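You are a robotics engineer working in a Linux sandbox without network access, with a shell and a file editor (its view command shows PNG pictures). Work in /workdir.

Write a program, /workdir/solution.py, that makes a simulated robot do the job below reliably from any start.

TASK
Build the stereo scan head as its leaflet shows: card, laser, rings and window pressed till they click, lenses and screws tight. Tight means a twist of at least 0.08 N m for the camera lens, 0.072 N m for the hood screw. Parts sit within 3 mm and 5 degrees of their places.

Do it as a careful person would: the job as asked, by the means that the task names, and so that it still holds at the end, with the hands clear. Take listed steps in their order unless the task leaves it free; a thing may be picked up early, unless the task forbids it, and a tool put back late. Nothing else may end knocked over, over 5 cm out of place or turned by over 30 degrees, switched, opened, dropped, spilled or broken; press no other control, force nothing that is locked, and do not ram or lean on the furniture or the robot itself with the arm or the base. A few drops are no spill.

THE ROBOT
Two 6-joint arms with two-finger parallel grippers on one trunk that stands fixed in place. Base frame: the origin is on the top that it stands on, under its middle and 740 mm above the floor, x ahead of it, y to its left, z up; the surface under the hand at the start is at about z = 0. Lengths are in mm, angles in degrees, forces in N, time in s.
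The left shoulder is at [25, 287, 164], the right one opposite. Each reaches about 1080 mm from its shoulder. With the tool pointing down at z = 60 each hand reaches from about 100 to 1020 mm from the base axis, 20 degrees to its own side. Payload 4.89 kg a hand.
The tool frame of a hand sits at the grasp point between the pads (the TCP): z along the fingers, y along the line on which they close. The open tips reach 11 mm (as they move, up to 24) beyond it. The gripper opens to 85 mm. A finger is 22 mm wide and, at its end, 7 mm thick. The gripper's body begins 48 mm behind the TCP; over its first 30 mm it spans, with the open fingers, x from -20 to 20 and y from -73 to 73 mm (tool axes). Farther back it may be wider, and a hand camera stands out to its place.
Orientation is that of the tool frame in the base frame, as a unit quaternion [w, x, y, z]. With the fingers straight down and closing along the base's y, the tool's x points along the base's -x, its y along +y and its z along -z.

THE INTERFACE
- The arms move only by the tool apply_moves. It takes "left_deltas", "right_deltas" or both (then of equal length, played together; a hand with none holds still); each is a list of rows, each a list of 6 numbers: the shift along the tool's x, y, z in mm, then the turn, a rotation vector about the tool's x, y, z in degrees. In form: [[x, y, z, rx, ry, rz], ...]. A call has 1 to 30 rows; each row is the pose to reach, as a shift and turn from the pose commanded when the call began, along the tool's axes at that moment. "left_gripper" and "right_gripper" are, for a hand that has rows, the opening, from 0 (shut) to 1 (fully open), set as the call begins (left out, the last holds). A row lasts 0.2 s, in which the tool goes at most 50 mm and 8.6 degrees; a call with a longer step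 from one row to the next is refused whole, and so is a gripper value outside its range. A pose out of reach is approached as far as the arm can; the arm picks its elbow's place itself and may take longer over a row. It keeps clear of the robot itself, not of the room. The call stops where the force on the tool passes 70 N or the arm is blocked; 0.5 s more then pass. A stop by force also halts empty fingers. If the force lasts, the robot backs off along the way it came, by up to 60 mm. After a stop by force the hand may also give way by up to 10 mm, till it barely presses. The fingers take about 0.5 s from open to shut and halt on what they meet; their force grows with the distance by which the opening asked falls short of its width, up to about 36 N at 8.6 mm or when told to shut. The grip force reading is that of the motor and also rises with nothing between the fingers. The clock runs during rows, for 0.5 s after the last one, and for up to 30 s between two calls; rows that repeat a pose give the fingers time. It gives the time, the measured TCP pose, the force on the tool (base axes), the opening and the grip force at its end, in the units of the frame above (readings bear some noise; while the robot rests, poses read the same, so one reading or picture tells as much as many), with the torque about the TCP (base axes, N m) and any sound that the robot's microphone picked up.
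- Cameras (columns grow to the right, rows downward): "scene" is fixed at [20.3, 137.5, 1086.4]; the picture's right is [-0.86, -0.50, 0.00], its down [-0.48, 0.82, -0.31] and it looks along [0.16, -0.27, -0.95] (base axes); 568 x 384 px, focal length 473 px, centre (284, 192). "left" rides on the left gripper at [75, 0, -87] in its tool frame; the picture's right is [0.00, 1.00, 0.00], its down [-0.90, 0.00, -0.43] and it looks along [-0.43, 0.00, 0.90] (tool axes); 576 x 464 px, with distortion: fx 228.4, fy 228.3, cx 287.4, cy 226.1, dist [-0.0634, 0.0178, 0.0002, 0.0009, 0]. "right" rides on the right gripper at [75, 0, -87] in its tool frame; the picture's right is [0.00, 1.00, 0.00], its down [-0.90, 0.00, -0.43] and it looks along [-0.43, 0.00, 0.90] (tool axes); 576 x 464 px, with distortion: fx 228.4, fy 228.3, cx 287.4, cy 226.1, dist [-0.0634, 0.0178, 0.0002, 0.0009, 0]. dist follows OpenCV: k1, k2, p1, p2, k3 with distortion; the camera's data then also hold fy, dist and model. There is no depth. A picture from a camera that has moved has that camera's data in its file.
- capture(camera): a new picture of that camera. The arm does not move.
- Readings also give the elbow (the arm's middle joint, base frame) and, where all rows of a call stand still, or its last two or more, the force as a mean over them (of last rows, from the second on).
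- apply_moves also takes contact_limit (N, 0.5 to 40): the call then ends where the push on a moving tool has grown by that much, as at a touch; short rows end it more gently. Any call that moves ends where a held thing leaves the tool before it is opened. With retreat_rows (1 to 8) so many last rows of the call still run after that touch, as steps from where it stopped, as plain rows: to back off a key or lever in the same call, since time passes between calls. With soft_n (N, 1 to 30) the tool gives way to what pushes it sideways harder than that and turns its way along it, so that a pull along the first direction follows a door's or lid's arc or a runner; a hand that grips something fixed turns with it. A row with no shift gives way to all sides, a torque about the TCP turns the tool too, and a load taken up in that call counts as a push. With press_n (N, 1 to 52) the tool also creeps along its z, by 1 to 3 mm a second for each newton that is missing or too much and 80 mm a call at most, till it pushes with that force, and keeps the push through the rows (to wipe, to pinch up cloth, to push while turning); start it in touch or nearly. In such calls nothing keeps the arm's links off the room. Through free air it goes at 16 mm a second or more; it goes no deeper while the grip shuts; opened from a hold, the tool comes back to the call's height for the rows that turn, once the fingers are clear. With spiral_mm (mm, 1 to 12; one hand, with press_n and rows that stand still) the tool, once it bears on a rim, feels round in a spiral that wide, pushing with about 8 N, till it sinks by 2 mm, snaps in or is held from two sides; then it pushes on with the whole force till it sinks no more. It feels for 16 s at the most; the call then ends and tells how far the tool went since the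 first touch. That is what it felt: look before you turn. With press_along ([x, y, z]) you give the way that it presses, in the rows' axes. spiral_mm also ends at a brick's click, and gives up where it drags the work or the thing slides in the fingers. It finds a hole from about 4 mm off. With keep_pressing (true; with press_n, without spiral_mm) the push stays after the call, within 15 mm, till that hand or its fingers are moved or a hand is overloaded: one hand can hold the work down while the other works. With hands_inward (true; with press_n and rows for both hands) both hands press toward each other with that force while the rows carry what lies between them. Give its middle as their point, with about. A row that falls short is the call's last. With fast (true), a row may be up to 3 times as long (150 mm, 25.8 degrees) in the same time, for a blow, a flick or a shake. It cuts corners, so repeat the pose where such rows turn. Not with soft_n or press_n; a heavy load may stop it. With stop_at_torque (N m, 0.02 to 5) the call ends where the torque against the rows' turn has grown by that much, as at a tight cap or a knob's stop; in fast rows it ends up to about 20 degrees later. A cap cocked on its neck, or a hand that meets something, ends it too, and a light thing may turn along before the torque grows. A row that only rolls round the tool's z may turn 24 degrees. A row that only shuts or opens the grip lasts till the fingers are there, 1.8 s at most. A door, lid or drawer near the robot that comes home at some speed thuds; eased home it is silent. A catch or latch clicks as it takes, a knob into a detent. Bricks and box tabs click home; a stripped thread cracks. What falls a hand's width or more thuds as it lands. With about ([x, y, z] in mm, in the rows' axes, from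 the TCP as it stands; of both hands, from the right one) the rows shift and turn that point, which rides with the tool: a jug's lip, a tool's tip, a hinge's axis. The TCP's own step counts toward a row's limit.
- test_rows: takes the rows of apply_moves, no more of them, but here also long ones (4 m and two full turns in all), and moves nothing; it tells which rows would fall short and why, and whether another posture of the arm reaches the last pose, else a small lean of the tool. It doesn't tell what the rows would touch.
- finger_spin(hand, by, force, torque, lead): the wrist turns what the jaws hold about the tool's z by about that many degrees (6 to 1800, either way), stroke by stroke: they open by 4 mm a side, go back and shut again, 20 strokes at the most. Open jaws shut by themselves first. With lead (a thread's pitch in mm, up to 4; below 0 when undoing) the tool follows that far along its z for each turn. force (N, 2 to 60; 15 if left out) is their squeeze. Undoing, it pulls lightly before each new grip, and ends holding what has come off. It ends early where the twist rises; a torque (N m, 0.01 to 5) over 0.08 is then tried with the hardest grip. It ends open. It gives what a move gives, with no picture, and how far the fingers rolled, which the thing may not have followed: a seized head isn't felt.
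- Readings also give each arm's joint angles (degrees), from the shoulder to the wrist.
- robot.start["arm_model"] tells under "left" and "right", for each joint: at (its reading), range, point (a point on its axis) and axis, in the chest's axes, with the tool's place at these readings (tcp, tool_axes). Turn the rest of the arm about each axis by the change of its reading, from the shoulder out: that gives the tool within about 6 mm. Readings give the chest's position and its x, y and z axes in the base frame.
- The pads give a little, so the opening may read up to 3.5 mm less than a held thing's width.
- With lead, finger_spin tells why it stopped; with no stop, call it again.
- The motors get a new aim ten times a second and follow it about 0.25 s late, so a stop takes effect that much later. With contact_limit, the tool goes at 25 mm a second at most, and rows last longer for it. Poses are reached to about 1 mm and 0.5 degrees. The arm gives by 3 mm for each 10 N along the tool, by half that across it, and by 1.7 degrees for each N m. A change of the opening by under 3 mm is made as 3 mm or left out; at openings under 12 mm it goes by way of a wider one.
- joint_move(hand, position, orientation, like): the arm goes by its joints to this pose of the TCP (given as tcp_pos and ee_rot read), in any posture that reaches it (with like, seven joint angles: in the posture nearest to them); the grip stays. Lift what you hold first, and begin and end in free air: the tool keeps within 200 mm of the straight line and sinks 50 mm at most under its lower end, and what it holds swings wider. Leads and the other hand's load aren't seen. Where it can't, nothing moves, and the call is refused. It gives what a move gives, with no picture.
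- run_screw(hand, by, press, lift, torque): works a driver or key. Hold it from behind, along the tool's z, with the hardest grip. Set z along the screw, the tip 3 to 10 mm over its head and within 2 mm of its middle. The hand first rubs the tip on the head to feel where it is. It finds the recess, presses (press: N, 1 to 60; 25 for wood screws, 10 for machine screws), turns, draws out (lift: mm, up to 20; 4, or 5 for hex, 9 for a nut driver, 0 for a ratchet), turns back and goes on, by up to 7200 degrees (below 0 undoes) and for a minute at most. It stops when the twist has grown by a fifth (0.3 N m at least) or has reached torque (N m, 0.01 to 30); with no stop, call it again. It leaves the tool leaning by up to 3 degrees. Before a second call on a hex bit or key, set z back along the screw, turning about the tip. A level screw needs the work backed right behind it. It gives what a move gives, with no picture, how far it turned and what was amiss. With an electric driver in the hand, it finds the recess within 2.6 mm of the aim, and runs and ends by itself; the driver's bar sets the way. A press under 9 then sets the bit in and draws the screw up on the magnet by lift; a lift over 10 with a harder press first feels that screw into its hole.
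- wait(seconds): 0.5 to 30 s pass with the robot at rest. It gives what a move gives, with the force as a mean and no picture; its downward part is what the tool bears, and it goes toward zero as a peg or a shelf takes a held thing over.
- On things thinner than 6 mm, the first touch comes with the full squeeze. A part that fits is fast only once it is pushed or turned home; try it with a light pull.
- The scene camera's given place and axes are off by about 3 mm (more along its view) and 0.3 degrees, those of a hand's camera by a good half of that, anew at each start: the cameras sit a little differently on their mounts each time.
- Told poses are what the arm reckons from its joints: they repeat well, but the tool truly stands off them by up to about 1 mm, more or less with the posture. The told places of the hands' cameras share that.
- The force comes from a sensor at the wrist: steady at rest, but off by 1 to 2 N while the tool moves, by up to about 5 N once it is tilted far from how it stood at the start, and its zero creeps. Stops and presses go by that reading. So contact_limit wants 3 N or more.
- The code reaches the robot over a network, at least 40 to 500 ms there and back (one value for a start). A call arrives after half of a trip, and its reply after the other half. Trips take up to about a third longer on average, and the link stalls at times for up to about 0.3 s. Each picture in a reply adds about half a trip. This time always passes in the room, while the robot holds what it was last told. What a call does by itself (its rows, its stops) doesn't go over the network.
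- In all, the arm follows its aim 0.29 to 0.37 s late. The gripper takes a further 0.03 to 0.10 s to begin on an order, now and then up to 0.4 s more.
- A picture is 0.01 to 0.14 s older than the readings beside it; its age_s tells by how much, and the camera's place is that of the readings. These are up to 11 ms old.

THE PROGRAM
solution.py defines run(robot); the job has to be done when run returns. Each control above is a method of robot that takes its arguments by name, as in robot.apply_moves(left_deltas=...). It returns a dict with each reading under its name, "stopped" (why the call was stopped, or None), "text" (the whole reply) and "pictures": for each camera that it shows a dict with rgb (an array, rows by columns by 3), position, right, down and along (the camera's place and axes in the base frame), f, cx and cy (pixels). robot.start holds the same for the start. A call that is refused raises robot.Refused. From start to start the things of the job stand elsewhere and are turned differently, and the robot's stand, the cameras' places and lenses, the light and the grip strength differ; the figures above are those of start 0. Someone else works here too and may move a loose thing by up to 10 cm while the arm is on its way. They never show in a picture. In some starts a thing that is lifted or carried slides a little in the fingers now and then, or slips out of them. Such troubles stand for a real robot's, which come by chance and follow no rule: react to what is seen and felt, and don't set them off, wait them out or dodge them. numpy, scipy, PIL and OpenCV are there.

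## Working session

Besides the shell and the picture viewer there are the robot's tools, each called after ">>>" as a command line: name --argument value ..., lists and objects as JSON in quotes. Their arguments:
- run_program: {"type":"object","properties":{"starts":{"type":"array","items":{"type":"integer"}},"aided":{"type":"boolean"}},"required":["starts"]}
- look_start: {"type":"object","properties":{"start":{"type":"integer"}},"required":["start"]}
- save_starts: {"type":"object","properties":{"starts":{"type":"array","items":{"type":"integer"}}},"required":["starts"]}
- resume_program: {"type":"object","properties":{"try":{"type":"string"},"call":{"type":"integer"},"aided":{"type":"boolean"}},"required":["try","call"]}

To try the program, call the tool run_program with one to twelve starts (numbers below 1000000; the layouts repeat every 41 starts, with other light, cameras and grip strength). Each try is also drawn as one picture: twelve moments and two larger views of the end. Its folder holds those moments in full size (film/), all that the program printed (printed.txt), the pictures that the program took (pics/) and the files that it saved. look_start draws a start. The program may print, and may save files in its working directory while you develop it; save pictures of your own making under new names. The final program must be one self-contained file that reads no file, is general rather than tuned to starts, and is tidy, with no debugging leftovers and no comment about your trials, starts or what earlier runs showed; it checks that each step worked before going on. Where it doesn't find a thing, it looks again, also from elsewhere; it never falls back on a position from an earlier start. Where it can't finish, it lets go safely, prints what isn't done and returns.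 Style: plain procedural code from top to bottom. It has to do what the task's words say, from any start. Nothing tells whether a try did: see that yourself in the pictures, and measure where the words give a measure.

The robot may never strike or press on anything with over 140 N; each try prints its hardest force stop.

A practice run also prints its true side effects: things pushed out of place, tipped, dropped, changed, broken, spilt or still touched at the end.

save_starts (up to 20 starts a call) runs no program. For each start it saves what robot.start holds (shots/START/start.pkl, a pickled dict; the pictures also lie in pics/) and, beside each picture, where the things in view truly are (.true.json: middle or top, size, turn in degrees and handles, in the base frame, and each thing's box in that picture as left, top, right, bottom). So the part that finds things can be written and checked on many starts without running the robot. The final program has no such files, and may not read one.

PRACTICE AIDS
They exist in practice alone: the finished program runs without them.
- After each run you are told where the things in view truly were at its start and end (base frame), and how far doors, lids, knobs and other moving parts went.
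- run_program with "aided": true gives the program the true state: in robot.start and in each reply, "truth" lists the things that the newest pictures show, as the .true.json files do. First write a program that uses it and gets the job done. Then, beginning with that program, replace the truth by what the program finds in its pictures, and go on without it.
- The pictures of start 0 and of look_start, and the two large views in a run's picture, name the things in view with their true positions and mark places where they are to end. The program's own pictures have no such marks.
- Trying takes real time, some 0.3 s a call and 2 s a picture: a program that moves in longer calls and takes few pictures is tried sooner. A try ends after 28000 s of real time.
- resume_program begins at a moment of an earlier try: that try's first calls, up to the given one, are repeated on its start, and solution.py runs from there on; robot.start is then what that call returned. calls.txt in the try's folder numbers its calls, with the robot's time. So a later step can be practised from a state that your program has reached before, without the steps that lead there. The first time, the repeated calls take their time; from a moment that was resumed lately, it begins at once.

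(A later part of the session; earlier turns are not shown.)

```bash
cd /workdir; ls; ls runs | tail -20; wc -l src/*.py; cat dev/mk dev/sm dev/f.sh
```

```text
dev
final.py
pics
runs
shots
solution.py
src
start0
v
041_start10
041_start14
041_start15
041_start16
041_start18
041_start2
041_start4
041_start8
042_start101
042_start41
042_start42
042_start43
042_start45
042_start46
042_start47
042_start48
042_start50
042_start51
042_start54
042_start98
     1 src/a0_note.py
   164 src/a_geometry.py
   177 src/b_parts.py
   178 src/c_vision.py
   344 src/d_motion.py
   362 src/e_finding.py
    61 src/f_clutter.py
   256 src/g_survey.py
   240 src/h_grips.py
   199 src/i_handling.py
   222 src/j_fitting.py
   124 src/k_job.py
  2328 total
#!/usr/bin/env python3
"""self-contained logging version -> solution.py"""
import glob,sys
src='import glob,pickle,json,sys,os,time\n'+''.join(open(f).read() for f in sorted(glob.glob('/workdir/src/*.py')))
src+='np.set_printoptions(precision=2, suppress=True, linewidth=170)\n'
dbg=open('/workdir/dev/dbg.py').read().replace("exec(open('/workdir/dev/lib.py').read())\n",'')
a=dbg.index('def truth_of'); b=dbg.index('def wedge'); dbg=dbg[:a]+dbg[b:]
a=dbg.index('def load_state'); b=dbg.index('def note'); dbg=dbg[:a]+dbg[b:]
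drive='''
class Late(Exception): pass
_ts=take_stock; CNT=[0]; LIMIT=%s
def take_stock(robot):
    CNT[0]+=1
    if CNT[0]>7 or now['clock']>LIMIT: raise Late()
    _ts(robot)
_adv=advance
def advance(robot,kind,seat):
    if now['clock']>LIMIT: raise Late()
    _adv(robot,kind,seat)
_ds=do_step
def do_step(robot,kind,seat):
    i=len(fitted()); log('=====',i,kind,robot.n)
    try: ok=_ds(robot,kind,seat)
    except Late: ok=False; note('LATE')
    save_state(robot,f'{i}'); return ok
_run=run
def run(robot):
    t=time.time(); _run(Spy(robot)); note('cpu',time.process_time(),'real',time.time()-t)
'''%(sys.argv[1] if len(sys.argv)>1 else 2800)
open('/workdir/solution.py','w').write(src+dbg+drive); compile(src+dbg+drive,'s','exec'); print('ok')
#!/bin/bash
# short summary of a run: notes only.  usage: sm RUN [exclude-regex] [width]
d=$(ls -d /workdir/runs/$1 2>/dev/null || ls -d /workdir/runs/$1* | tail -1)
grep -E "^(  >|  TRUE|=====|.*STOP:[^s])" $d/log.txt | grep -Ev "> found|finger_spin|${2:-zzzz}" | sed 's/[| ]*stops so far: [0-9]*, the hardest at [0-9]* N//; s/left_mean force[^|]*| right_mean force: \[[^]]*\]//; s/apply_moves //; s/_deltas//; s/  */ /g; s/ off in tool axes//' | cut -c1-${3:-150}
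f () 
{ 
    awk -v a=$2 -v b=$3 '/^#/{n=substr($1,2)+0} n>=a&&n<=b' runs/$1/log.txt | sed 's/stops so far: [0-9]*, the hardest at [0-9]* N//; s/apply_moves//; s/left_mean.*//; s/_deltas//; s/stopped in row.*STOP:/ST:/' | cut -c1-${4:-120}
}
```

```bash
cd /workdir; cat src/a0_note.py src/a_geometry.py src/b_parts.py
```

```text
def note(*a): pass
import itertools
import re

import cv2
import numpy as np
from scipy import ndimage
from scipy.spatial.transform import Rotation

HANDS = ("left", "right")
OTHER = {"left": "right", "right": "left"}
UP = np.array([0.0, 0.0, 1.0])


class Trouble(Exception):
    """A step did not work out."""


# ---------------------------------------------------------------- frames (4 x 4, mm and degrees)

def frame(position=(0, 0, 0), axes=np.eye(3)):
    result = np.eye(4)
    result[:3, :3] = axes
    result[:3, 3] = position
    return result


def shift(x=0.0, y=0.0, z=0.0):
    return frame((x, y, z))


def turn(x=0.0, y=0.0, z=0.0):
    return frame(axes=cv2.Rodrigues(np.radians([x, y, z]))[0])


def twist(six):
    return shift(*six[:3]) @ turn(*six[3:])


def untwist(pose):
    return np.r_[pose[:3, 3], Rotation.from_matrix(pose[:3, :3]).as_rotvec(degrees=True)]


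def inverse(pose):
    return frame(-pose[:3, :3].T @ pose[:3, 3], pose[:3, :3].T)


def carry(pose, points):
    return np.asarray(points, float) @ pose[:3, :3].T + pose[:3, 3]


def unit(vector):
    return vector / np.maximum(np.linalg.norm(vector, axis=-1, keepdims=True), 1e-9)


def heading(vector):
    return np.degrees(np.arctan2(vector[1], vector[0]))


def angle_between(a, b):
    return np.degrees(np.arccos(np.clip(unit(a) @ unit(b), -1, 1)))


def fingers_down(position, yaw):
    """Tool pose that points straight down; the hand camera looks along the heading yaw."""
    return shift(*position) @ turn(z=yaw) @ turn(y=180)


# ---------------------------------------------------------------- shapes

def block(length, width, z0, z1, colour=None, x=0.0, y=0.0, corner=0.5, edged=True):
    """A box standing on the part's x-y plane; edged tells whether its edges show clearly."""
    return {"middle": np.array([x, y, (z0 + z1) / 2]), "half": np.array([length, width, z1 - z0]) / 2,
            "corner": corner, "round": False, "colour": colour, "edged": edged}


def drum(diameter, z0, z1, colour=None, x=0.0, y=0.0, edged=True):
    return dict(block(diameter, diameter, z0, z1, colour, x, y, diameter / 2, edged), round=True)


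def distance_to(solid, points):
    """Distance of points (in the solid's part frame) from the solid; below zero inside it."""
    offset = np.abs(points - solid["middle"])
    if solid["round"]:
        offset = np.stack([np.hypot(offset[..., 0], offset[..., 1]), offset[..., 2]], -1) - solid["half"][1:]
    else:
        offset = offset - solid["half"]
    return np.linalg.norm(np.maximum(offset, 0), axis=-1) + np.minimum(offset.max(-1), 0)


def ray_span(solid, eye, points, shrink=0.15):
    """Where the rays from eye (0) through points (1) enter and leave the solid."""
    start, way, half = eye - solid["middle"], points - eye, solid["half"] - shrink
    way = np.where(np.abs(way) < 1e-9, 1e-9, way)
    a, b = (-half - start) / way, (half - start) / way
    enter, leave = np.minimum(a, b).max(1), np.maximum(a, b).min(1)
    if solid["round"]:
        square = (way[:, :2] ** 2).sum(1)
        nearest = -(way[:, :2] @ start[:2]) / square
        depth = nearest ** 2 - (start[:2] @ start[:2] - half[0] ** 2) / square
        root = np.sqrt(np.maximum(depth, 0))
        enter, leave = np.maximum(enter, nearest - root), np.minimum(leave, nearest + root)
    return enter, leave


def perimeter(solid, spacing):
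    """Points round the solid's cross-section, with their outward normals."""
    corner = solid["corner"]
    core = solid["half"][:2] - corner
    count = max(int(np.ceil(corner * np.pi / 2 / spacing)), 3) if solid["round"] else 0
    points, normals = [], []
    for quarter, signs in enumerate([(1, 1), (-1, 1), (-1, -1), (1, -1)]):
        for angle in (quarter + (np.arange(count) + 0.5) / max(count, 1)) * np.pi / 2:
            normals.append([np.cos(angle), np.sin(angle)])
            points.append(corner * np.array(normals[-1]))
        if not solid["round"]:
            normal = np.round([np.cos((quarter + 1) * np.pi / 2), np.sin((quarter + 1) * np.pi / 2)])
            first = core * signs + corner * normal
            last = 2 * (first @ normal) * normal - first
            steps = max(int(np.linalg.norm(last - first) / spacing), 1)
            for share in (np.arange(steps) + 1) / (steps + 1):
                normals.append(normal)
                points.append(first + share * (last - first))
    return np.array(points) + solid["middle"][:2], np.array(normals)


def outline(solid, eye, spacing):
    """Points on the solid's contour as seen from eye, with tangents and outward normals."""
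    z0, z1 = solid["middle"][2] - solid["half"][2], solid["middle"][2] + solid["half"][2]
    flat, side = perimeter(solid, spacing)
    side = np.c_[side, np.zeros(len(side))]
    facing = ((eye[:2] - flat) * side[:, :2]).sum(1) > 0
    points, tangents, normals = [], [], []
    for z, cap in ((z0, -UP), (z1, UP)):
        on = facing != ((eye[2] - z) * cap[2] > 0)
        points.append(np.c_[flat[on], np.full(on.sum(), z)])
        tangents.append(np.cross(UP, side[on]))
        normals.append(side[on] + cap)
    core = solid["half"][:2] - solid["corner"]
    pivots = solid["middle"][:2] + core * np.array([(1, 1), (-1, 1), (-1, -1), (1, -1)])
    ways = pivots - eye[:2]
    reach = np.linalg.norm(ways, axis=1)
    if facing.any() and reach.min() > solid["corner"]:
        ahead = unit(solid["middle"][:2] - eye[:2])
        angles = np.arctan2(ahead[0] * ways[:, 1] - ahead[1] * ways[:, 0], ways @ ahead)
        steps = max(int((z1 - z0) / spacing), 1)
        heights = z0 + (z1 - z0) * (np.arange(steps) + 1) / (steps + 1)
        for sign in (1, -1):
            graze = sign * angles + np.arcsin(solid["corner"] / reach)
            angle = np.arctan2(ahead[1], ahead[0]) + sign * (graze.max() + np.pi / 2)
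            normal = np.array([np.cos(angle), np.sin(angle), 0])
            foot = pivots[graze.argmax()] + solid["corner"] * normal[:2]
            points.append(np.c_[np.tile(foot, (steps, 1)), heights])
            tangents.append(np.tile(UP, (steps, 1)))
            normals.append(np.tile(normal, (steps, 1)))
    return np.vstack(points), np.vstack(tangents), np.vstack(normals)


def rim(solid, eye, spacing):
    """The edge of the solid's top face (a pocket's mouth, a print), where it faces the eye."""
    z = solid["middle"][2] + solid["half"][2]
    flat, side = perimeter(solid, spacing)
    points, side = np.c_[flat, np.full(len(flat), z)], np.c_[side, np.zeros(len(side))]
    on = unit(eye - points)[:, 2] * np.sign(solid["half"][2]) > 0.25
    return points[on], np.cross(UP, side[on]), side[on]


# ---------------------------------------------------------------- the gripper

def tip_reach(opening):
    """How far the finger tips stand beyond the TCP at this opening."""
    return np.sqrt(57.5 ** 2 - (opening / 2 - 5.7) ** 2) - 33.0


def gripper_solids(opening):
    tip, half = tip_reach(opening), opening / 2
    solids = [block(40, 80, -80, -46)]
    for side in (1, -1):
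        solids += [block(22, 8, tip - 38, tip, y=side * (half + 4)),
                   block(22, 14, tip - 38, tip - 5, y=side * (half + 7)),
                   block(36, 34 + 0.3 * half, -80, tip - 40, y=side * (0.85 * half + 14))]
    return solids


def gripper_balls(opening):
    """The hand as balls (x, y, z, radius) in its tool frame."""
    tip, half = tip_reach(opening), opening / 2
    knuckle = np.array([58.0, -62 - 0.27 * opening])
    joint = np.array([half + 20, tip - 48])
    balls = [(0, 0, -150, 40), (0, 0, -122, 40), (0, 0, -72, 26), (0, 24, -82, 24), (0, -24, -82, 24),
             (80, 0, -99, 21), (55, 0, -112, 12), (-45, 0, -112, 21), (-45, 0, -94, 21)]
    for side in (1, -1):
        for x in (-7.5, 0, 7.5):
            balls.append((x, side * (half + 3.7), tip - 3.7, 3.7))
        for x, back in itertools.product((-4.5, 4.5), (12, 22, 32)):
            balls.append((x, side * (half + 7.2), tip - back, 7.2))
        for x in (-8, 8):
            balls += [(x, side * (half + 8), tip - 47, 11), (x, side * (half / 2 + 10), tip / 2 - 58, 11)]
        for share in (0, 0.5, 1):
            y, z = joint + share * (knuckle - joint)
            balls.append((0, side * y, z, 12))
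    return np.array(balls, float)


# ---------------------------------------------------------------- the things of the job
# A part's frame has its origin under its middle, and z up as it sits in the finished head.

DECK, LEDGE, HOOD_TOP, BOSS_TOP = 14.0, 6.0, 43.3, 49.2
ROOF = LEDGE + HOOD_TOP
CAMERA_X, SCREW_X, SINK_AT, LASER_AT, SLOT_Y = 68.0, 104.0, (-22.0, -8.0), (20.0, -4.0), 19.3


def lying(height, middle, tilt=90.0, spin=0.0):
    return shift(z=height) @ turn(y=tilt) @ turn(z=spin) @ shift(z=-middle)


def toppled(height):
    return shift(z=height) @ turn(x=180)


# solids: the body; marks: holes and prints on top faces or, upended, on undersides; rests: the ways it may
# lie on the bench, the usual one first; key: a colour blob that gives it away (colour, height, radius), or a
# pair of such blobs (and their distance); count: how many the job has.
MODELS = {
    "chassis": {
        "solids": [block(234, 58, 0, LEDGE, "grey", corner=5), block(224, 50, LEDGE, DECK, "grey", edged=False),
                   *[drum(10.5, DECK, 46, "yellow", side * SCREW_X) for side in (1, -1)]],
        "marks": [*[block(29.8, 29.8, 0, DECK, "shade", side * CAMERA_X) for side in (1, -1)],
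                  block(25.8, 25.8, 0, DECK, "shade", *SINK_AT), drum(20.8, 0, DECK, "shade", *LASER_AT),
                  block(80.8, 2.3, 0, DECK, "shade", 0, SLOT_Y),
                  *[drum(5, 0, 46, "shade", side * SCREW_X) for side in (1, -1)]],
        "rests": [shift()], "key": ("yellow", 34, 5, 2 * SCREW_X), "body": "grey", "count": 1, "views": (6,),
        "by edges": 0.85},
    "hood": {
        "solids": [block(234, 58, 0, HOOD_TOP, "light", corner=2),
                   drum(19.5, HOOD_TOP, BOSS_TOP, None, *LASER_AT, edged=False),
                   *[drum(35, HOOD_TOP, BOSS_TOP, None, side * CAMERA_X, edged=False) for side in (1, -1)]],
        "marks": [*[block(1.9, 24, 0, HOOD_TOP, "shade", -34 + 4.8 * i, -8, 0.1) for i in range(6)],
                  *[drum(5.4, 0, HOOD_TOP, "shade", side * SCREW_X) for side in (1, -1)],
                  *[drum(29.2, 0, BOSS_TOP, "hole", side * CAMERA_X) for side in (1, -1)],
                  drum(14.6, 0, BOSS_TOP, "hole", *LASER_AT),
                  block(229, 53, HOOD_TOP, 0, "shade"), block(229, 53, HOOD_TOP, 0, "metal", edged=False)],
        "rests": [shift(), *[shift(z=29) @ turn(x=roll) @ shift(z=-HOOD_TOP / 2) for roll in (90, -90)],
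                  toppled(BOSS_TOP)],
        "key": ("hole", 46, 11, 2 * CAMERA_X), "body": None, "count": 1, "views": (6,), "patches": 1.25},
    "holder": {
        "solids": [block(110, 90, 0, 16, "slate", corner=7)],
        "marks": [drum(5.4, 0, 16, "shade", side * 28, 22.4) for side in (1, -1)],
        "rests": [shift()], "key": ("slate", 14, 36), "body": "slate", "count": 1, "period": 180},
    "card": {
        "solids": [block(79.5, 1.6, 0, 37.4, "green", corner=0.1), block(25.8, 4, 12.5, 34.5, "metal", 0, -2.8),
                   block(75, 1.8, 1.2, 7.2, "yellow", corner=0.1, edged=False),
                   *[block(13, 1.4, 15.5, 26.5, "shade", side * 28, -1.5, 0.1) for side in (1, -1)]],
        "rests": [shift(z=4), lying(0.8, 18.7, spin=-90), lying(4.8, 18.7, spin=90)],
        "key": ("green", 5, 28), "body": "green", "count": 1, "sure": 0.45, "views": (6, 170)},
    "sink": {
        "solids": [block(25, 25, 0, 34.2, "copper", corner=0.2)],
        "rests": [shift(), lying(12.5, 17), lying(12.5, 17, spin=90), toppled(34.2)],
        "key": ("copper", 14, 12), "body": "copper", "count": 1, "period": 180},
    "laser": {
        "solids": [drum(19.8, 0, 22, "blue"), drum(20.2, 22, 30, "yellow"), drum(19.8, 30, 38, "blue"),
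                   drum(12.2, 38, 41.8, None, edged=False)],
        "rests": [lying(10, 19), shift(), toppled(41.8)],
        "key": ("blue", 10, 13), "body": "blue", "count": 1, "period": 0},
    "module": {
        "solids": [block(28.6, 28.6, 0, 30.5, "red", corner=2), drum(25.3, 30.5, 35.5, "steel")],
        "marks": [drum(17.6, 0, 35.5, "shade")],
        "rests": [shift(), lying(14.3, 15), toppled(35.5)], "key": ("red", 14, 14), "body": "red",
        "count": 2, "period": 90, "shaded below": 5},
    "screw": {
        "solids": [drum(5, 0, 22, "steel"), drum(9, 22, 26, "steel")],
        "rests": [lying(3.6, 15, 83.8), shift(), toppled(26)],
        "key": ("steel", 3.5, 6), "body": "steel", "count": 2, "period": 0},
    "lens": {
        "solids": [drum(16, 0, 5.5, "metal", edged=False), drum(23.5, 5.5, 21.4, "dark"),
                   drum(25.4, 21.4, 23.6, "metal", edged=False), drum(27.2, 23.6, 41, "dark")],
        "rests": [lying(13.2, 23, 87), shift(), toppled(41)],
        "key": ("dark", 13, 13), "body": "dark", "count": 2, "period": 0},
    "ring": {
        "solids": [drum(52, 0, 11.8, "dark")],
        "marks": [drum(35.5, 0, 11.8, "open"), drum(35.5, 11.8, 0, "open")],
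        "rests": [shift(), toppled(11.8), lying(26, 5.9)],
        "key": ("dark", 8, 26), "body": "dark", "count": 2, "period": 0},
    "window": {
        "solids": [drum(26, 0, 15.4, "blue")],
        "marks": [drum(18, 0, 15.4, "shade"), drum(21, 15.4, 0, "shade")],
        "rests": [shift(), lying(13, 7.7), toppled(15.4)],
        "key": ("blue", 9, 12), "body": "blue", "count": 1, "period": 0},
    "driver": {
        "solids": [drum(16, 0, 105, edged=False),       # the shaft, with a margin in which no screw is looked for
                   drum(25, 105, 128, "copper"), drum(31, 128, 188, "dark"), drum(31, 188, 200, "copper")],
        "rests": [lying(14.5, 155, 86)], "key": ("copper", 14, 10, 78), "body": "dark", "count": 1},
}


def circle(radius, z):
    angles = np.linspace(0, 2 * np.pi, 30)
    return np.c_[radius * np.cos(angles), radius * np.sin(angles), np.full(30, z)]


# Where the edges alone do not tell a thing's way up: lines on it along which its tone varies (fins, lamps),
# each with the normal of its face, and by how much the tone may vary on a plain face.
PATTERNS = {"sink": ([*[(np.linspace((-9, y, 34), (9, y, 34), 11), UP) for y in (-5, 5)],
                      *[(np.linspace((-9, 12.5 * side, z), (9, 12.5 * side, z), 11), (0, side, 0))
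                        for side in (1, -1) for z in (20, 27)]], 0.1),
            "ring": ([(circle(22, 11.8), UP)], 0.35)}


def middle_of(model):
    """The middle of the thing's main body, on its own z axis."""
    return UP * np.average([solid["middle"][2] for solid in model["solids"]],
                           weights=[solid["half"].prod() for solid in model["solids"]])


def settled(kind, pose):
    """Of the poses in which such a thing can lie on the bare bench, the nearest to this one."""
    model = MODELS[kind]
    rests = [rest @ turn(z=spin) for rest in model["rests"] for spin in range(0, 360, model.get("period", 360) or 5)]
    rest = max(rests, key=lambda rest: rest[2, :3] @ pose[2, :3])
    swing = pose[:3, :3] @ rest[:3, :3].T
    level = turn(z=heading((swing[0, 0] + swing[1, 1], swing[1, 0] - swing[0, 1]))) @ rest
    return shift(*(carry(pose, middle_of(model)) - carry(level, middle_of(model)))[:2]) @ level


def off_rest(thing):
    """By how much a thing is tilted (degrees) and raised (mm) from the nearest way of lying on the bench."""
    level, middle = settled(thing["kind"], thing["pose"]), middle_of(MODELS[thing["kind"]])
    return np.array([angle_between(level[2, :3], thing["pose"][2, :3]), carry(thing["pose"] - level, middle)[2]])


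def balls_of(model):
    """A carried thing as balls (x, y, z, radius) in its own frame."""
    balls = []
    for solid in model["solids"]:
        radius = min(solid["half"].min(), 8.0) if not solid["round"] else min(solid["half"].min(), 14.0)
        room = solid["half"] - radius
        spots = [np.linspace(-r, r, int(np.ceil(2 * r / max(2 * radius, 14))) + 1) for r in room]
        for spot in itertools.product(*spots):
            across = np.hypot(spot[0], spot[1])
            scale = min(1.0, room[0] / across) if solid["round"] and across else 1.0
            balls.append([*(solid["middle"] + np.array(spot) * (scale, scale, 1)), radius])
    return np.array(balls)
```

```bash
cd /workdir; cat src/c_vision.py src/d_motion.py
```

```text
# ---------------------------------------------------------------- pictures and model fitting

# How the layers of a picture (red, green, blue, coolness) change from the background to each colour.
DARKER, COOLER = (-0.33, -0.34, -0.33, 0), (0, 0, 0, 3.0)
TINTS = {"dark": DARKER, "shade": DARKER, "hole": DARKER, "metal": np.negative(DARKER), "open": np.negative(DARKER),
         "steel": COOLER, "light": COOLER, "slate": COOLER, "grey": (-1.3, -0.34, 0.65, 0),
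         "red": (1.0, -1.0, 0.0, 0), "copper": (0.8, 0, -0.8, 0),
         "blue": (-1.0, 0.0, 1.0, 0), "green": (-0.6, 1.0, -0.4, 0), "yellow": (0.5, 0.5, -1.0, 0)}
FULL = {"uint8": np.float32(255), "int16": np.float32(4096)}    # pictures are kept as whole numbers; these stand for 1
LOWEST_ROW = 340                                                # below it a hand camera sees little but its gripper
mount = {hand: np.eye(4) for hand in HANDS}                     # where each camera truly is, from its told pose


def develop(picture, hand, tool, opening):
    """A hand camera's picture, scaled so that the bright bench is neutral and about 1.

    Its layers are red, green, blue and coolness: blueness whatever the brightness, which shows no shadows.
    """
    axes = np.array([picture["right"], picture["down"], picture["along"]], float).T
    shot = {"hand": hand, "tool": tool, "opening": opening, "layers": picture["rgb"].astype(np.uint8),
            "told": frame(picture["position"], Rotation.from_matrix(axes).as_matrix()),
            "focal": np.array([picture["f"], picture.get("fy", picture["f"])]),
            "centre": np.array([picture["cx"], picture["cy"]]), "dist": np.array(picture.get("dist", np.zeros(5)))}
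    rgb = shot["layers"] / np.float32(255)
    ground = np.mgrid[0:560:10, -460:300:10, 0:1].reshape(3, -1).T
    pixels = project(shot, ground[in_view(shot, ground)])
    tones = sample(shot["layers"], pixels[None])[0] if len(pixels) > 150 else rgb[:250:4, ::4].reshape(-1, 3)
    white = np.median(tones[tones.sum(1) >= np.percentile(tones.sum(1), 60)], axis=0)
    rgb = cv2.GaussianBlur(rgb / np.maximum(white, 0.13), (0, 0), 0.6)
    coolness = (rgb[..., 2] - rgb[..., :2].mean(2)) / (rgb.mean(2) + 0.1)
    shot["layers"] = np.int16(np.dstack([rgb, coolness]) * FULL["int16"])
    return shot


def camera(shot):
    return shot["told"] @ mount[shot["hand"]]


def project(shot, points, eye=None):
    """Pixels of base-frame points; those behind the camera or far off its view land outside."""
    local = carry(inverse(camera(shot) if eye is None else eye), points)
    x, y = np.moveaxis(local[..., :2] / np.maximum(local[..., 2:], 1e-3), -1, 0)
    k1, k2, p1, p2, k3 = shot["dist"]
    square = np.minimum(x * x + y * y, 4.0)
    radial = 1 + square * (k1 + square * (k2 + square * k3))
    bent = np.stack([x * radial + 2 * p1 * x * y + p2 * (square + 2 * x * x),
                     y * radial + p1 * (square + 2 * y * y) + 2 * p2 * x * y], -1)
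    return np.clip(bent * shot["focal"] + shot["centre"], -1e4, 1e4)


def sample(image, pixels):
    pixels = pixels.astype(np.float32)
    values = cv2.remap(image, pixels[..., 0], pixels[..., 1], cv2.INTER_LINEAR, borderMode=cv2.BORDER_REPLICATE)
    return values / FULL[image.dtype.name]


def in_view(shot, points, screens=(), border=4):
    """Which points are in the picture and not behind the gripper, its load or one of the screens."""
    pixels = project(shot, points)
    height, width = shot["layers"].shape[:2]
    seen = (pixels > border).all(1) & (pixels < (width - border, height - border)).all(1)
    eye = camera(shot)[:3, 3]
    for pose, solids in [(shot["tool"], gripper_solids(shot["opening"])), *shot.get("load", ()), *screens]:
        back = inverse(pose)
        local_eye, local = carry(back, eye), carry(back, points)
        for solid in solids:
            enter, leave = ray_span(solid, local_eye, local, -1.2)
            seen &= ~((enter < leave) & (leave > 0) & (enter < 1.0))
    return seen


def visible_edges(model, pose, shot, screens=(), spacing=2.0):
    """The model's edge points that this picture should show: points, tangents, normals, colours."""
    eye = carry(inverse(pose), camera(shot)[:3, 3])
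    found = []
    for kind, solids in ((outline, model["solids"]), (rim, model.get("marks", ()))):
        for solid in solids:
            if not solid["edged"]:
                continue
            points, tangents, normals = kind(solid, eye, spacing)
            keep = np.ones(len(points), bool)
            for other in model["solids"]:
                if other is not solid and len(points):
                    enter, leave = ray_span(other, eye, points, 0.15 if kind is rim else -0.1)
                    alike = kind is outline and other["colour"] == solid["colour"]
                    keep &= ~((enter < leave) & ((enter < 1) | alike))
            colours = np.tile(TINTS[solid["colour"]], (len(points), 1))
            found.append(np.c_[points, tangents, normals, colours][keep])
    edges = np.vstack(found)
    return edges[in_view(shot, carry(pose, edges[:, :3]), screens)] if len(edges) else edges


def match_edges(shot, pose, edges, reach):
    """For each edge point, the nearby step in its colour: pixel, direction across, strength."""
    at = project(shot, carry(pose, edges[:, :3]))
    along = unit(project(shot, carry(pose, edges[:, :3] + 0.1 * edges[:, 3:6])) - at)
    across = np.c_[-along[:, 1], along[:, 0]]
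    outward = project(shot, carry(pose, edges[:, :3] + 0.1 * edges[:, 6:9])) - at
    across *= np.where((across * outward).sum(1) < 0, -1, 1)[:, None]
    steps = np.arange(-reach - 1.5, reach + 1.51, 0.5)
    line = at[:, None] + steps[:, None] * across[:, None]
    colour = sum(sample(shot["layers"], line + side * along[:, None]) for side in (-1, 0, 1)) / 3
    level = (colour * edges[:, None, 9:]).sum(2)
    drop, steps = level[:, :-4] - level[:, 4:], steps[2:-2]
    peak = (drop[:, 1:-1] >= drop[:, :-2]) & (drop[:, 1:-1] >= drop[:, 2:])
    merit = np.where(peak, drop[:, 1:-1], 0) * np.exp(-0.5 * (steps[1:-1] / reach) ** 2)
    best, rows = merit.argmax(1) + 1, np.arange(len(at))
    before, top, after = drop[rows, best - 1], drop[rows, best], drop[rows, best + 1]
    offset = steps[best] + 0.25 * np.clip((after - before) / np.maximum(2 * top - before - after, 1e-6), -1, 1)
    return at + offset[:, None] * across, across, np.where(merit.max(1) > 0, top, 0), offset


def fit(model, pose, shots, slack, pivot=None, reaches=(6, 4, 2.5, 2), screens=(), calibrate=False):
    """Move pose till the model's edges lie on those in the pictures.

    slack: how far it may be off, in the axes of pivot (three shifts, three turns). With
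    calibrate the camera's place on its mount is refined too. Returns the pose, the share
    of edge points that were found in place, and how many were in view.
    """
    pivot = shift(*pose[:3, 3]) if pivot is None else pivot
    local, hand = inverse(pivot) @ pose, shots[0]["hand"]
    slack = np.r_[slack, 0.4, [2.0, 2.0, 2.0, 0.25, 0.25, 0.25] if calibrate else np.zeros(6)]
    free = np.flatnonzero(slack)
    change = np.r_[np.zeros(7), untwist(mount[hand])]
    share = count = 0
    for reach in reaches:
        pose = pivot @ twist(change[:6]) @ local
        matches = []
        for shot in shots:
            edges = visible_edges(model, pose, shot, screens)
            if len(edges):
                matches.append((shot, edges[:, :3], *match_edges(shot, pose, edges, reach)))
        count = sum(len(match[1]) for match in matches)
        if count < 8:
            return pose, 0.0, count
        strength = np.concatenate([match[4] for match in matches])
        trust = np.clip(strength / 0.12 - 0.15, 0, 1)

        def misfit(values):
            moved, parts = pivot @ twist(values[:6]) @ local, []
            for shot, points, pixels, across, _, _ in matches:
                eye = shot["told"] @ twist(values[7:]) if calibrate else None
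                parts.append(((project(shot, carry(moved, points), eye) - pixels) * across).sum(1))
            return np.concatenate(parts) + values[6]

        error = misfit(change)
        slopes = np.array([misfit(change + 0.01 * np.eye(13)[i]) - error for i in free]).T / 0.01
        step = np.zeros(len(free))
        for scale in (reach / 2, reach / 3, reach / 5, reach / 5):
            weight = trust / (1 + ((error + slopes @ step) / scale) ** 2) ** 2
            normal = slopes.T @ (slopes * weight[:, None]) + np.diag(slack[free] ** -2.0)
            step = -np.linalg.solve(normal, slopes.T @ (weight * error) + change[free] / slack[free] ** 2)
        change[free] += step
        share = float(np.mean(trust * (np.abs(error + slopes @ step) < 1.0)))
        if calibrate:
            mount[hand] = twist(change[7:])
    return pivot @ twist(change[:6]) @ local, share, count


def rays(shot, pixels):
    """Directions (camera axes, z = 1) of these pixels."""
    (fx, fy), (cx, cy) = shot["focal"], shot["centre"]
    matrix = np.array([[fx, 0, cx], [0, fy, cy], [0, 0, 1]])
    flat = cv2.undistortPoints(np.float32(pixels).reshape(-1, 1, 2), matrix, shot["dist"])[:, 0]
    return np.c_[flat, np.ones(len(flat))]


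def unhidden(shot):
    """The picture's pixels that neither the hand nor its load covers (1, else 0)."""
    if "unhidden" not in shot:
        height, width = LOWEST_ROW, shot["layers"].shape[1]
        pixels = np.mgrid[1.5:height:4, 1.5:width:4][::-1].reshape(2, -1).T
        seen = in_view(shot, carry(camera(shot), 400 * rays(shot, pixels)), border=0)
        seen = cv2.resize(cv2.erode(np.float32(seen.reshape(height // 4, -1)), np.ones((3, 3))), (width, height))
        shot["unhidden"] = cv2.copyMakeBorder(np.uint8(255 * seen[2:-2, 2:-2]), 2, 2, 2, 2, cv2.BORDER_CONSTANT)
    return shot["unhidden"]


# ---------------------------------------------------------------- what the program knows

now = {}                                    # the latest readings
heard = []                                  # the sounds so far
aim = {}                                    # the pose last commanded for each tool
held = {hand: None for hand in HANDS}       # the thing in each hand
things = []                                 # kind, pose and state: loose, held, started (on its thread) or fitted
bench = {"fixtures": [], "points": None, "clutter": None, "mirages": [], "misses": [], "upset": set()}
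chance = np.random.default_rng(0)


def take_in(reply):
    now.update(reply)
    heard.extend(line for line in reply["text"].splitlines() if line.startswith("heard"))
    return reply


def standing(*but):
    """The things that are on the bench or in the head, but for these."""
    return [thing for thing in things if thing["state"] != "held" and not any(thing is other for other in but)]


def forget(thing):
    things[:] = [other for other in things if other is not thing]
    for hand in HANDS:
        if held[hand] is thing:
            held[hand] = None


def tool(hand):
    w, x, y, z = now[hand + "_ee_rot"]
    return frame(now[hand + "_tcp_pos"], Rotation.from_quat([x, y, z, w]).as_matrix())


def joints(hand):
    return np.delete(np.array(now[hand + "_joint angles"], float), 2)


def opening(hand):
    return float(now[hand + "_width"])


def pose_of(thing):
    for hand in HANDS:
        if held[hand] is thing:
            return tool(hand) @ thing["grasp"]
    return thing["pose"]


# ---------------------------------------------------------------- the arms
# The left arm is the mirror image of the right one, so the formulas are those of the right.

MIRROR = {"left": np.diag([1.0, -1.0, 1.0, 1.0]), "right": np.eye(4)}
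SHOULDER = np.array([60.0, -420.0, 164.0])
UPPER_ARM, FOREARM, SIDESTEP, WRIST, HAND = 425.0, 392.0, 134.0, 100.0, 242.0
JOINT_LOW = np.array([-166, -90, 8, -60, 14, -170])
JOINT_HIGH = np.array([166, 108, 157.5, 268, 166, 170])
PARKS = np.array([[-30, -15, 85, 70, 90, 0], [-160, -10, 20, 10, 90, 0], [-90, -10, 20, 10, 90, 0]], float)
TALLEST_PART = 48.0
TRUNK = [drum(100, 0, 56), block(180, 56, 56, 112, x=-18), block(322, 60, 112, 1500, x=-139)]
WALLS = [block(200, 4000, 0, 2000, x=790), block(4000, 200, 0, 2000, y=850)]    # the bench stands in a corner
PLINTHS = [drum(192, 0, 200, x=60, y=side * 420) for side in (1, -1)]


def solve_arm(hand, pose):
    """Joint angles that put the tool at pose (elbow up), or None."""
    pose = MIRROR[hand] @ pose @ MIRROR[hand]
    across, along = pose[:3, 0], pose[:3, 2]
    wrist = pose[:3, 3] - HAND * along - SHOULDER
    radius = np.hypot(wrist[0], wrist[1])
    if radius < SIDESTEP + 20:
        return None
    pan = np.arctan2(wrist[1], wrist[0]) - np.arcsin(SIDESTEP / radius)
    out, side = np.array([np.cos(pan), np.sin(pan), 0]), np.array([-np.sin(pan), np.cos(pan), 0])
    pitch = np.arctan2(-along @ out, -along[2])
    link = np.cos(pitch) * out - np.sin(pitch) * UP
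    ahead, high = (wrist - WRIST * link) @ out, (wrist - WRIST * link)[2]
    bend = (ahead ** 2 + high ** 2 - UPPER_ARM ** 2 - FOREARM ** 2) / (2 * UPPER_ARM * FOREARM)
    if abs(bend) > 1:
        return None
    elbow = np.arccos(bend)
    lift = np.arctan2(ahead, high) - np.arctan2(FOREARM * np.sin(elbow), UPPER_ARM + FOREARM * bend)
    roll = np.arctan2(across @ np.cross(link, along), -across @ link)
    angles = np.degrees([pan, lift, elbow, lift + elbow - pitch, np.arccos(np.clip(along @ side, -1, 1)), roll])
    return angles if (angles > JOINT_LOW).all() and (angles < JOINT_HIGH).all() else None


def place_arm(hand, postures):
    """For each row of joint angles: the tool's pose, and the arm's links as balls."""
    pan, lift, elbow, nod, swing, roll = np.radians(np.atleast_2d(postures)).T[..., None]
    out = np.hstack([np.cos(pan), np.sin(pan), 0 * pan])
    side = np.cross(UP, out)
    upper = UPPER_ARM * (np.sin(lift) * out + np.cos(lift) * UP)
    lower = FOREARM * (np.sin(lift + elbow) * out + np.cos(lift + elbow) * UP)
    pitch = lift + elbow - nod
    link = np.cos(pitch) * out - np.sin(pitch) * UP
    along = np.cos(swing) * side - np.sin(swing) * (np.sin(pitch) * out + np.cos(pitch) * UP)
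    across = np.sin(roll) * np.cross(link, along) - np.cos(roll) * link
    first = SHOULDER + upper + lower
    last = first + SIDESTEP * side + WRIST * link
    poses = np.tile(np.eye(4), (len(out), 1, 1))
    poses[:, :3] = np.stack([across, np.cross(along, across), along, last + HAND * along], -1)
    balls = [(SHOULDER + 0 * out - down * UP, 72) for down in (0, 60, 120)]
    balls += [(SHOULDER + step * side, 64) for step in (70, 115, 152)]
    balls += [(SHOULDER + 138 * side + share * upper, 54) for share in np.linspace(0.14, 0.86, 7)]
    balls += [(SHOULDER + step * side + upper, 66) for step in (10, 75, 145)]
    balls += [(SHOULDER + 7 * side + upper + share * lower, 48) for share in np.linspace(0.15, 0.88, 7)]
    balls += [(first + step * side, 46) for step in (-12, 35, 85)]
    balls += [(last + step * link, 46) for step in (-115, -70, -35)]
    balls += [(last + step * along, 44) for step in (-20, 20, 60)]
    centres = np.stack([centre for centre, _ in balls], 1) @ MIRROR[hand][:3, :3]
    return MIRROR[hand] @ poses @ MIRROR[hand], centres, np.array([radius for _, radius in balls], float)


def arm_balls(hand, postures, width, load=None):
    """Centres and radii of the links, the hand and its load, and the number of link balls."""
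    poses, centres, radii = place_arm(hand, postures)
    local = gripper_balls(width)
    if load is not None:
        extra = balls_of(MODELS[load["kind"]])
        local = np.vstack([local, np.c_[carry(load["grasp"], extra[:, :3]), extra[:, 3]]])
    riding = np.einsum("nij,kj->nki", poses[:, :3, :3], local[:, :3]) + poses[:, None, :3, 3]
    return np.concatenate([centres, riding], 1), np.r_[radii, local[:, 3]], len(radii)


def gaps(centres, radii, others, other_radii):
    """Least distance between two sets of balls, for each posture."""
    square = ((centres ** 2).sum(-1)[..., None] + (others ** 2).sum(-1)[..., None, :]
              - 2 * centres @ np.swapaxes(others, -1, -2))
    return (np.sqrt(np.maximum(square, 0)) - radii[:, None] - other_radii).min((-1, -2))


def clearance(hand, postures, width=None, load="held", skip=(), partner="present"):
    """Free space (mm) round the arm in each posture, less the margin that its links need."""
    load = held[hand] if isinstance(load, str) else load
    centres, radii, links = arm_balls(hand, postures, opening(hand) if width is None else width, load)
    padded = radii + np.where(np.arange(len(radii)) < links, 6, np.clip(radii - 8, 0, 4))
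    free = [(centres[:, 3:, 2] - padded[3:] + 25 * (radii[3:] < 8)).min(1),
            gaps(centres[:, links - 3:], radii[links - 3:], centres[:, :16], radii[:16]) - 29,
            gaps(centres[:, links:], radii[links:], centres[:, 16:links - 6], radii[16:links - 6]) - 8]
    if partner is not None:
        other = OTHER[hand]
        posture = joints(other) if isinstance(partner, str) else partner
        theirs, their_radii, _ = arm_balls(other, posture, opening(other), held[other])
        free.append(gaps(centres, padded, theirs[0], their_radii) - 12)
    obstacles = [(thing["pose"], MODELS[thing["kind"]]["solids"], 0) for thing in standing(*skip)]
    free += [(distance_to(plinth, centres[:, links - 6:]) - radii[links - 6:]).min(1) for plinth in PLINTHS]
    obstacles += [(np.eye(4), TRUNK + WALLS, 4), *[(pose, solids, 4) for pose, solids in bench["fixtures"]]]
    for pose, solids, margin in obstacles:
        local = carry(inverse(pose), centres[:, 3:])
        free += [(distance_to(solid, local) - padded[3:]).min(1) - margin for solid in solids]
    if bench["clutter"] is not None:
        free.append((clutter_distance(centres[:, 3:]) - padded[3:]).min(1))
    return np.min(free, axis=0)


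def room(hand, poses, width, load=None, skip=()):
    """The least clearance of the hand in these poses, the other arm aside; -inf out of reach."""
    postures = [solve_arm(hand, pose) for pose in poses]
    if any(posture is None for posture in postures):
        return -np.inf
    return clearance(hand, np.array(postures), width, load, skip, None).min()


def between(start, end, step=3.0):
    return np.linspace(start, end, int(np.abs(end - start).max() / step) + 2)


def margins(hand, postures):
    """For each posture: the free space round the arm, and how high it stays over the tallest part."""
    centres, radii, _ = arm_balls(hand, postures, opening(hand), held[hand])
    return np.c_[clearance(hand, postures), (centres[:, 3:, 2] - radii[3:]).min(1) - TALLEST_PART]


def plan(hand, goal):
    """Postures from the present one to goal that keep clear of everything, or None."""
    start = joints(hand)
    ends = np.minimum(margins(hand, np.array([start, goal])), 14) - 1.5

    def passable(a, b):
        path = between(a, b, 1.5)
        need = np.minimum(*[free + 0.7 * np.abs(path - end).max(1)[:, None] for free, end in zip(ends, (start, goal))])
        return all((margins(hand, path[i::4]) >= np.minimum(need[i::4], 14)).all()
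                   for i in (2, 0, 1, 3) if len(path) > i)

    if passable(start, goal):
        return [start, goal]
    trees = [[[start]], [[goal]]]
    poses = place_arm(hand, np.array([start, goal]))[0]
    raised = [solve_arm(hand, shift(z=rise) @ pose) for rise in (50, 110, 200) for pose in poses]
    raised += [np.r_[end[0], PARKS[1, 1:5], end[5]] for end in (start, goal)]
    for attempt in range(260):
        if attempt < len(raised):
            via = raised[attempt]
        else:
            via = start + chance.uniform() * (goal - start)
            via += chance.normal(size=6) * (25, 18, 25, 20, 12, 50) * chance.uniform(0.3, 1.5)
            via = np.clip(via - (0, 8, 8, 16, 0, 0), JOINT_LOW, JOINT_HIGH)
        if via is None or margins(hand, via).min() < 14:
            continue
        reached = []
        for tree in trees:
            nearest = sorted(tree, key=lambda branch: np.abs(branch[-1] - via).sum())[:3]
            branch = next((branch for branch in nearest if passable(branch[-1], via)), None)
            if branch is not None:
                tree.append(branch + [via])
                reached.append(tree[-1])
        if len(reached) == 2:
            route = reached[0] + reached[1][-2::-1]
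            for i in range(len(route) - 2, 0, -1):
                if passable(route[i - 1], route[i + 1]):
                    del route[i]
            return route
    return None


# ---------------------------------------------------------------- moving

PLAY = np.array([0.45, 0.45, 0.45, 0.25, 0.25, 0.25])   # how far a tool may rest from its aim


def play(robot, hand, poses, **options):
    """Run the tool through these poses, one row each. Returns the last reply."""
    while poses:
        rows = [untwist(inverse(aim[hand]) @ pose) for pose in poses[:30]]
        wide = [i for i, row in enumerate(rows) if np.linalg.norm(row[3:]) > 150]
        rows = rows[:wide[0]] if wide else rows
        reply = take_in(robot.apply_moves(**{hand + "_deltas": np.round(rows, 3).tolist()}, **options))
        aim[hand], poses = poses[len(rows) - 1], poses[len(rows):]
        error = untwist(inverse(aim[hand]) @ tool(hand))
        aim[hand] = tool(hand) if reply["stopped"] else aim[hand] @ twist(error - np.clip(error, -PLAY, PLAY))
        check_load(robot, hand, reply["stopped"] or "")
        if reply["stopped"] or np.linalg.norm(error[:3]) > 15:
            break
    return reply


def check_load(robot, hand, stop):
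    """Notice when the thing has slipped out of the fingers, or nearly."""
    thing = held[hand]
    if thing is not None and "left the tool" in stop:
        take_in(robot.wait(seconds=1.5))
    if thing is not None and opening(hand) < max(0.6 * thing["width"] - 1, 1.0):
        thing.update(pose=settled(thing["kind"], pose_of(thing)), state="loose", astray=True)
        held[hand] = None
        bench["upset"].add(thing["kind"])
        raise Trouble(f"the {thing['kind']} slipped out of the {hand} hand")
    if thing is not None and "left the tool" in stop:
        thing["misfit"] = True
        raise Trouble(f"the {thing['kind']} slid in the {hand} hand")


def straight(start, end, speed):
    """Poses along the straight line from start to end, at speed (mm/s) or a little less."""
    change = untwist(inverse(start) @ end)
    count = int(max(np.linalg.norm(change[:3]) / (0.2 * speed), np.linalg.norm(change[3:]) / 8)) + 1
    return [start @ twist(change * (i + 1) / count) for i in range(count)]


def glide(robot, hand, goal, speed=120, **options):
    return play(robot, hand, straight(aim[hand], goal, speed), **options)


def arrived(hand, goal):
    error = untwist(inverse(goal) @ tool(hand))
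    return np.linalg.norm(error[:3]) < 8 and np.linalg.norm(error[3:]) < 2


def follow(robot, hand, dense):
    """Go along a dense run of postures, easing in and out."""
    poses = place_arm(hand, dense)[0]
    turned = Rotation.from_matrix(np.swapaxes(poses[:-1, :3, :3], 1, 2) @ poses[1:, :3, :3]).magnitude()
    stride = 40 if held[hand] is None else 26
    effort = np.maximum.reduce([np.linalg.norm(np.diff(poses[:, :3, 3], axis=0), axis=1) / stride,
                                np.degrees(turned) / 7.2, np.abs(np.diff(dense, axis=0)).max(1) / 10])
    done = np.r_[0, np.cumsum(effort)]
    pace = np.ones(int(np.ceil(done[-1])) + 2)
    pace[[0, -1]] = 0.4
    marks = np.cumsum(pace)[:-1] / pace.sum() * done[-1]
    stops = np.array([np.interp(marks, done, column) for column in dense.T]).T
    play(robot, hand, [*place_arm(hand, stops)[0], poses[-1]])


def go_to(robot, hand, posture):
    """Take the arm to a posture by a free way; if it is held up, it backs off. Tells whether it got there."""
    route = plan(hand, posture)
    if route is None:
        return False
    path = np.vstack([between(a, b, 0.5) for a, b in zip(route, route[1:])])
    follow(robot, hand, path)
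    if arrived(hand, place_arm(hand, posture)[0][0]):
        return True
    aim[hand], reached = tool(hand), np.abs(path - joints(hand)).max(1).argmin()
    follow(robot, hand, np.vstack([between(joints(hand), path[reached], 0.5), path[reached::-1][:60]]))
    return False


def travel(robot, hand, goal):
    """Take the tool to the pose goal; the other arm steps aside if it must."""
    posture = solve_arm(hand, goal)
    if posture is None:
        raise Trouble(f"the {hand} hand cannot reach a pose")
    for attempt in range(3):
        if attempt == 2:
            park(robot, hand)
        give_way(robot, OTHER[hand], posture, attempt > 0)
        if go_to(robot, hand, posture):
            return
    raise Trouble(f"the {hand} hand finds no free way")


def park(robot, hand, posture=PARKS[0]):
    return np.abs(joints(hand) - posture).max() < 3 or go_to(robot, hand, posture)


def room_left(hand, posture, postures):
    """How far this arm, in posture, stays from the other one in its postures."""
    mine, radii, _ = arm_balls(hand, posture, 85)
    theirs, their_radii, _ = arm_balls(OTHER[hand], np.array(postures), 85)
    return gaps(theirs, their_radii, mine[0], radii).min()


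def give_way(robot, hand, posture, surely):
    """Park this arm, if it can be done, where it leaves the other one room on its way to posture."""
    way = between(joints(OTHER[hand]), posture, 8)
    options = [PARKS[1], PARKS[0]] if surely else [joints(hand), *PARKS]
    for option in sorted(options, key=lambda option: -min(room_left(hand, option, way), 50)):
        if park(robot, hand, option):
            return


def set_grip(robot, hand, width):
    """Open or shut the fingers to width (mm) and wait till they are there."""
    return play(robot, hand, [aim[hand]], **{hand + "_gripper": float(np.clip(width / 85, 0, 1))})


def snap(robot, hand):
    """A new picture from this hand's camera, with what it holds and where the arms are."""
    shot = develop(robot.capture(camera=hand)["pictures"][hand], hand, tool(hand), opening(hand))
    shot["load"] = [(pose_of(held[hand]), MODELS[held[hand]["kind"]]["solids"])] if held[hand] else []
    shot["arms"] = [arm_balls(side, joints(side), opening(side))[:2] for side in HANDS]
    return shot
```

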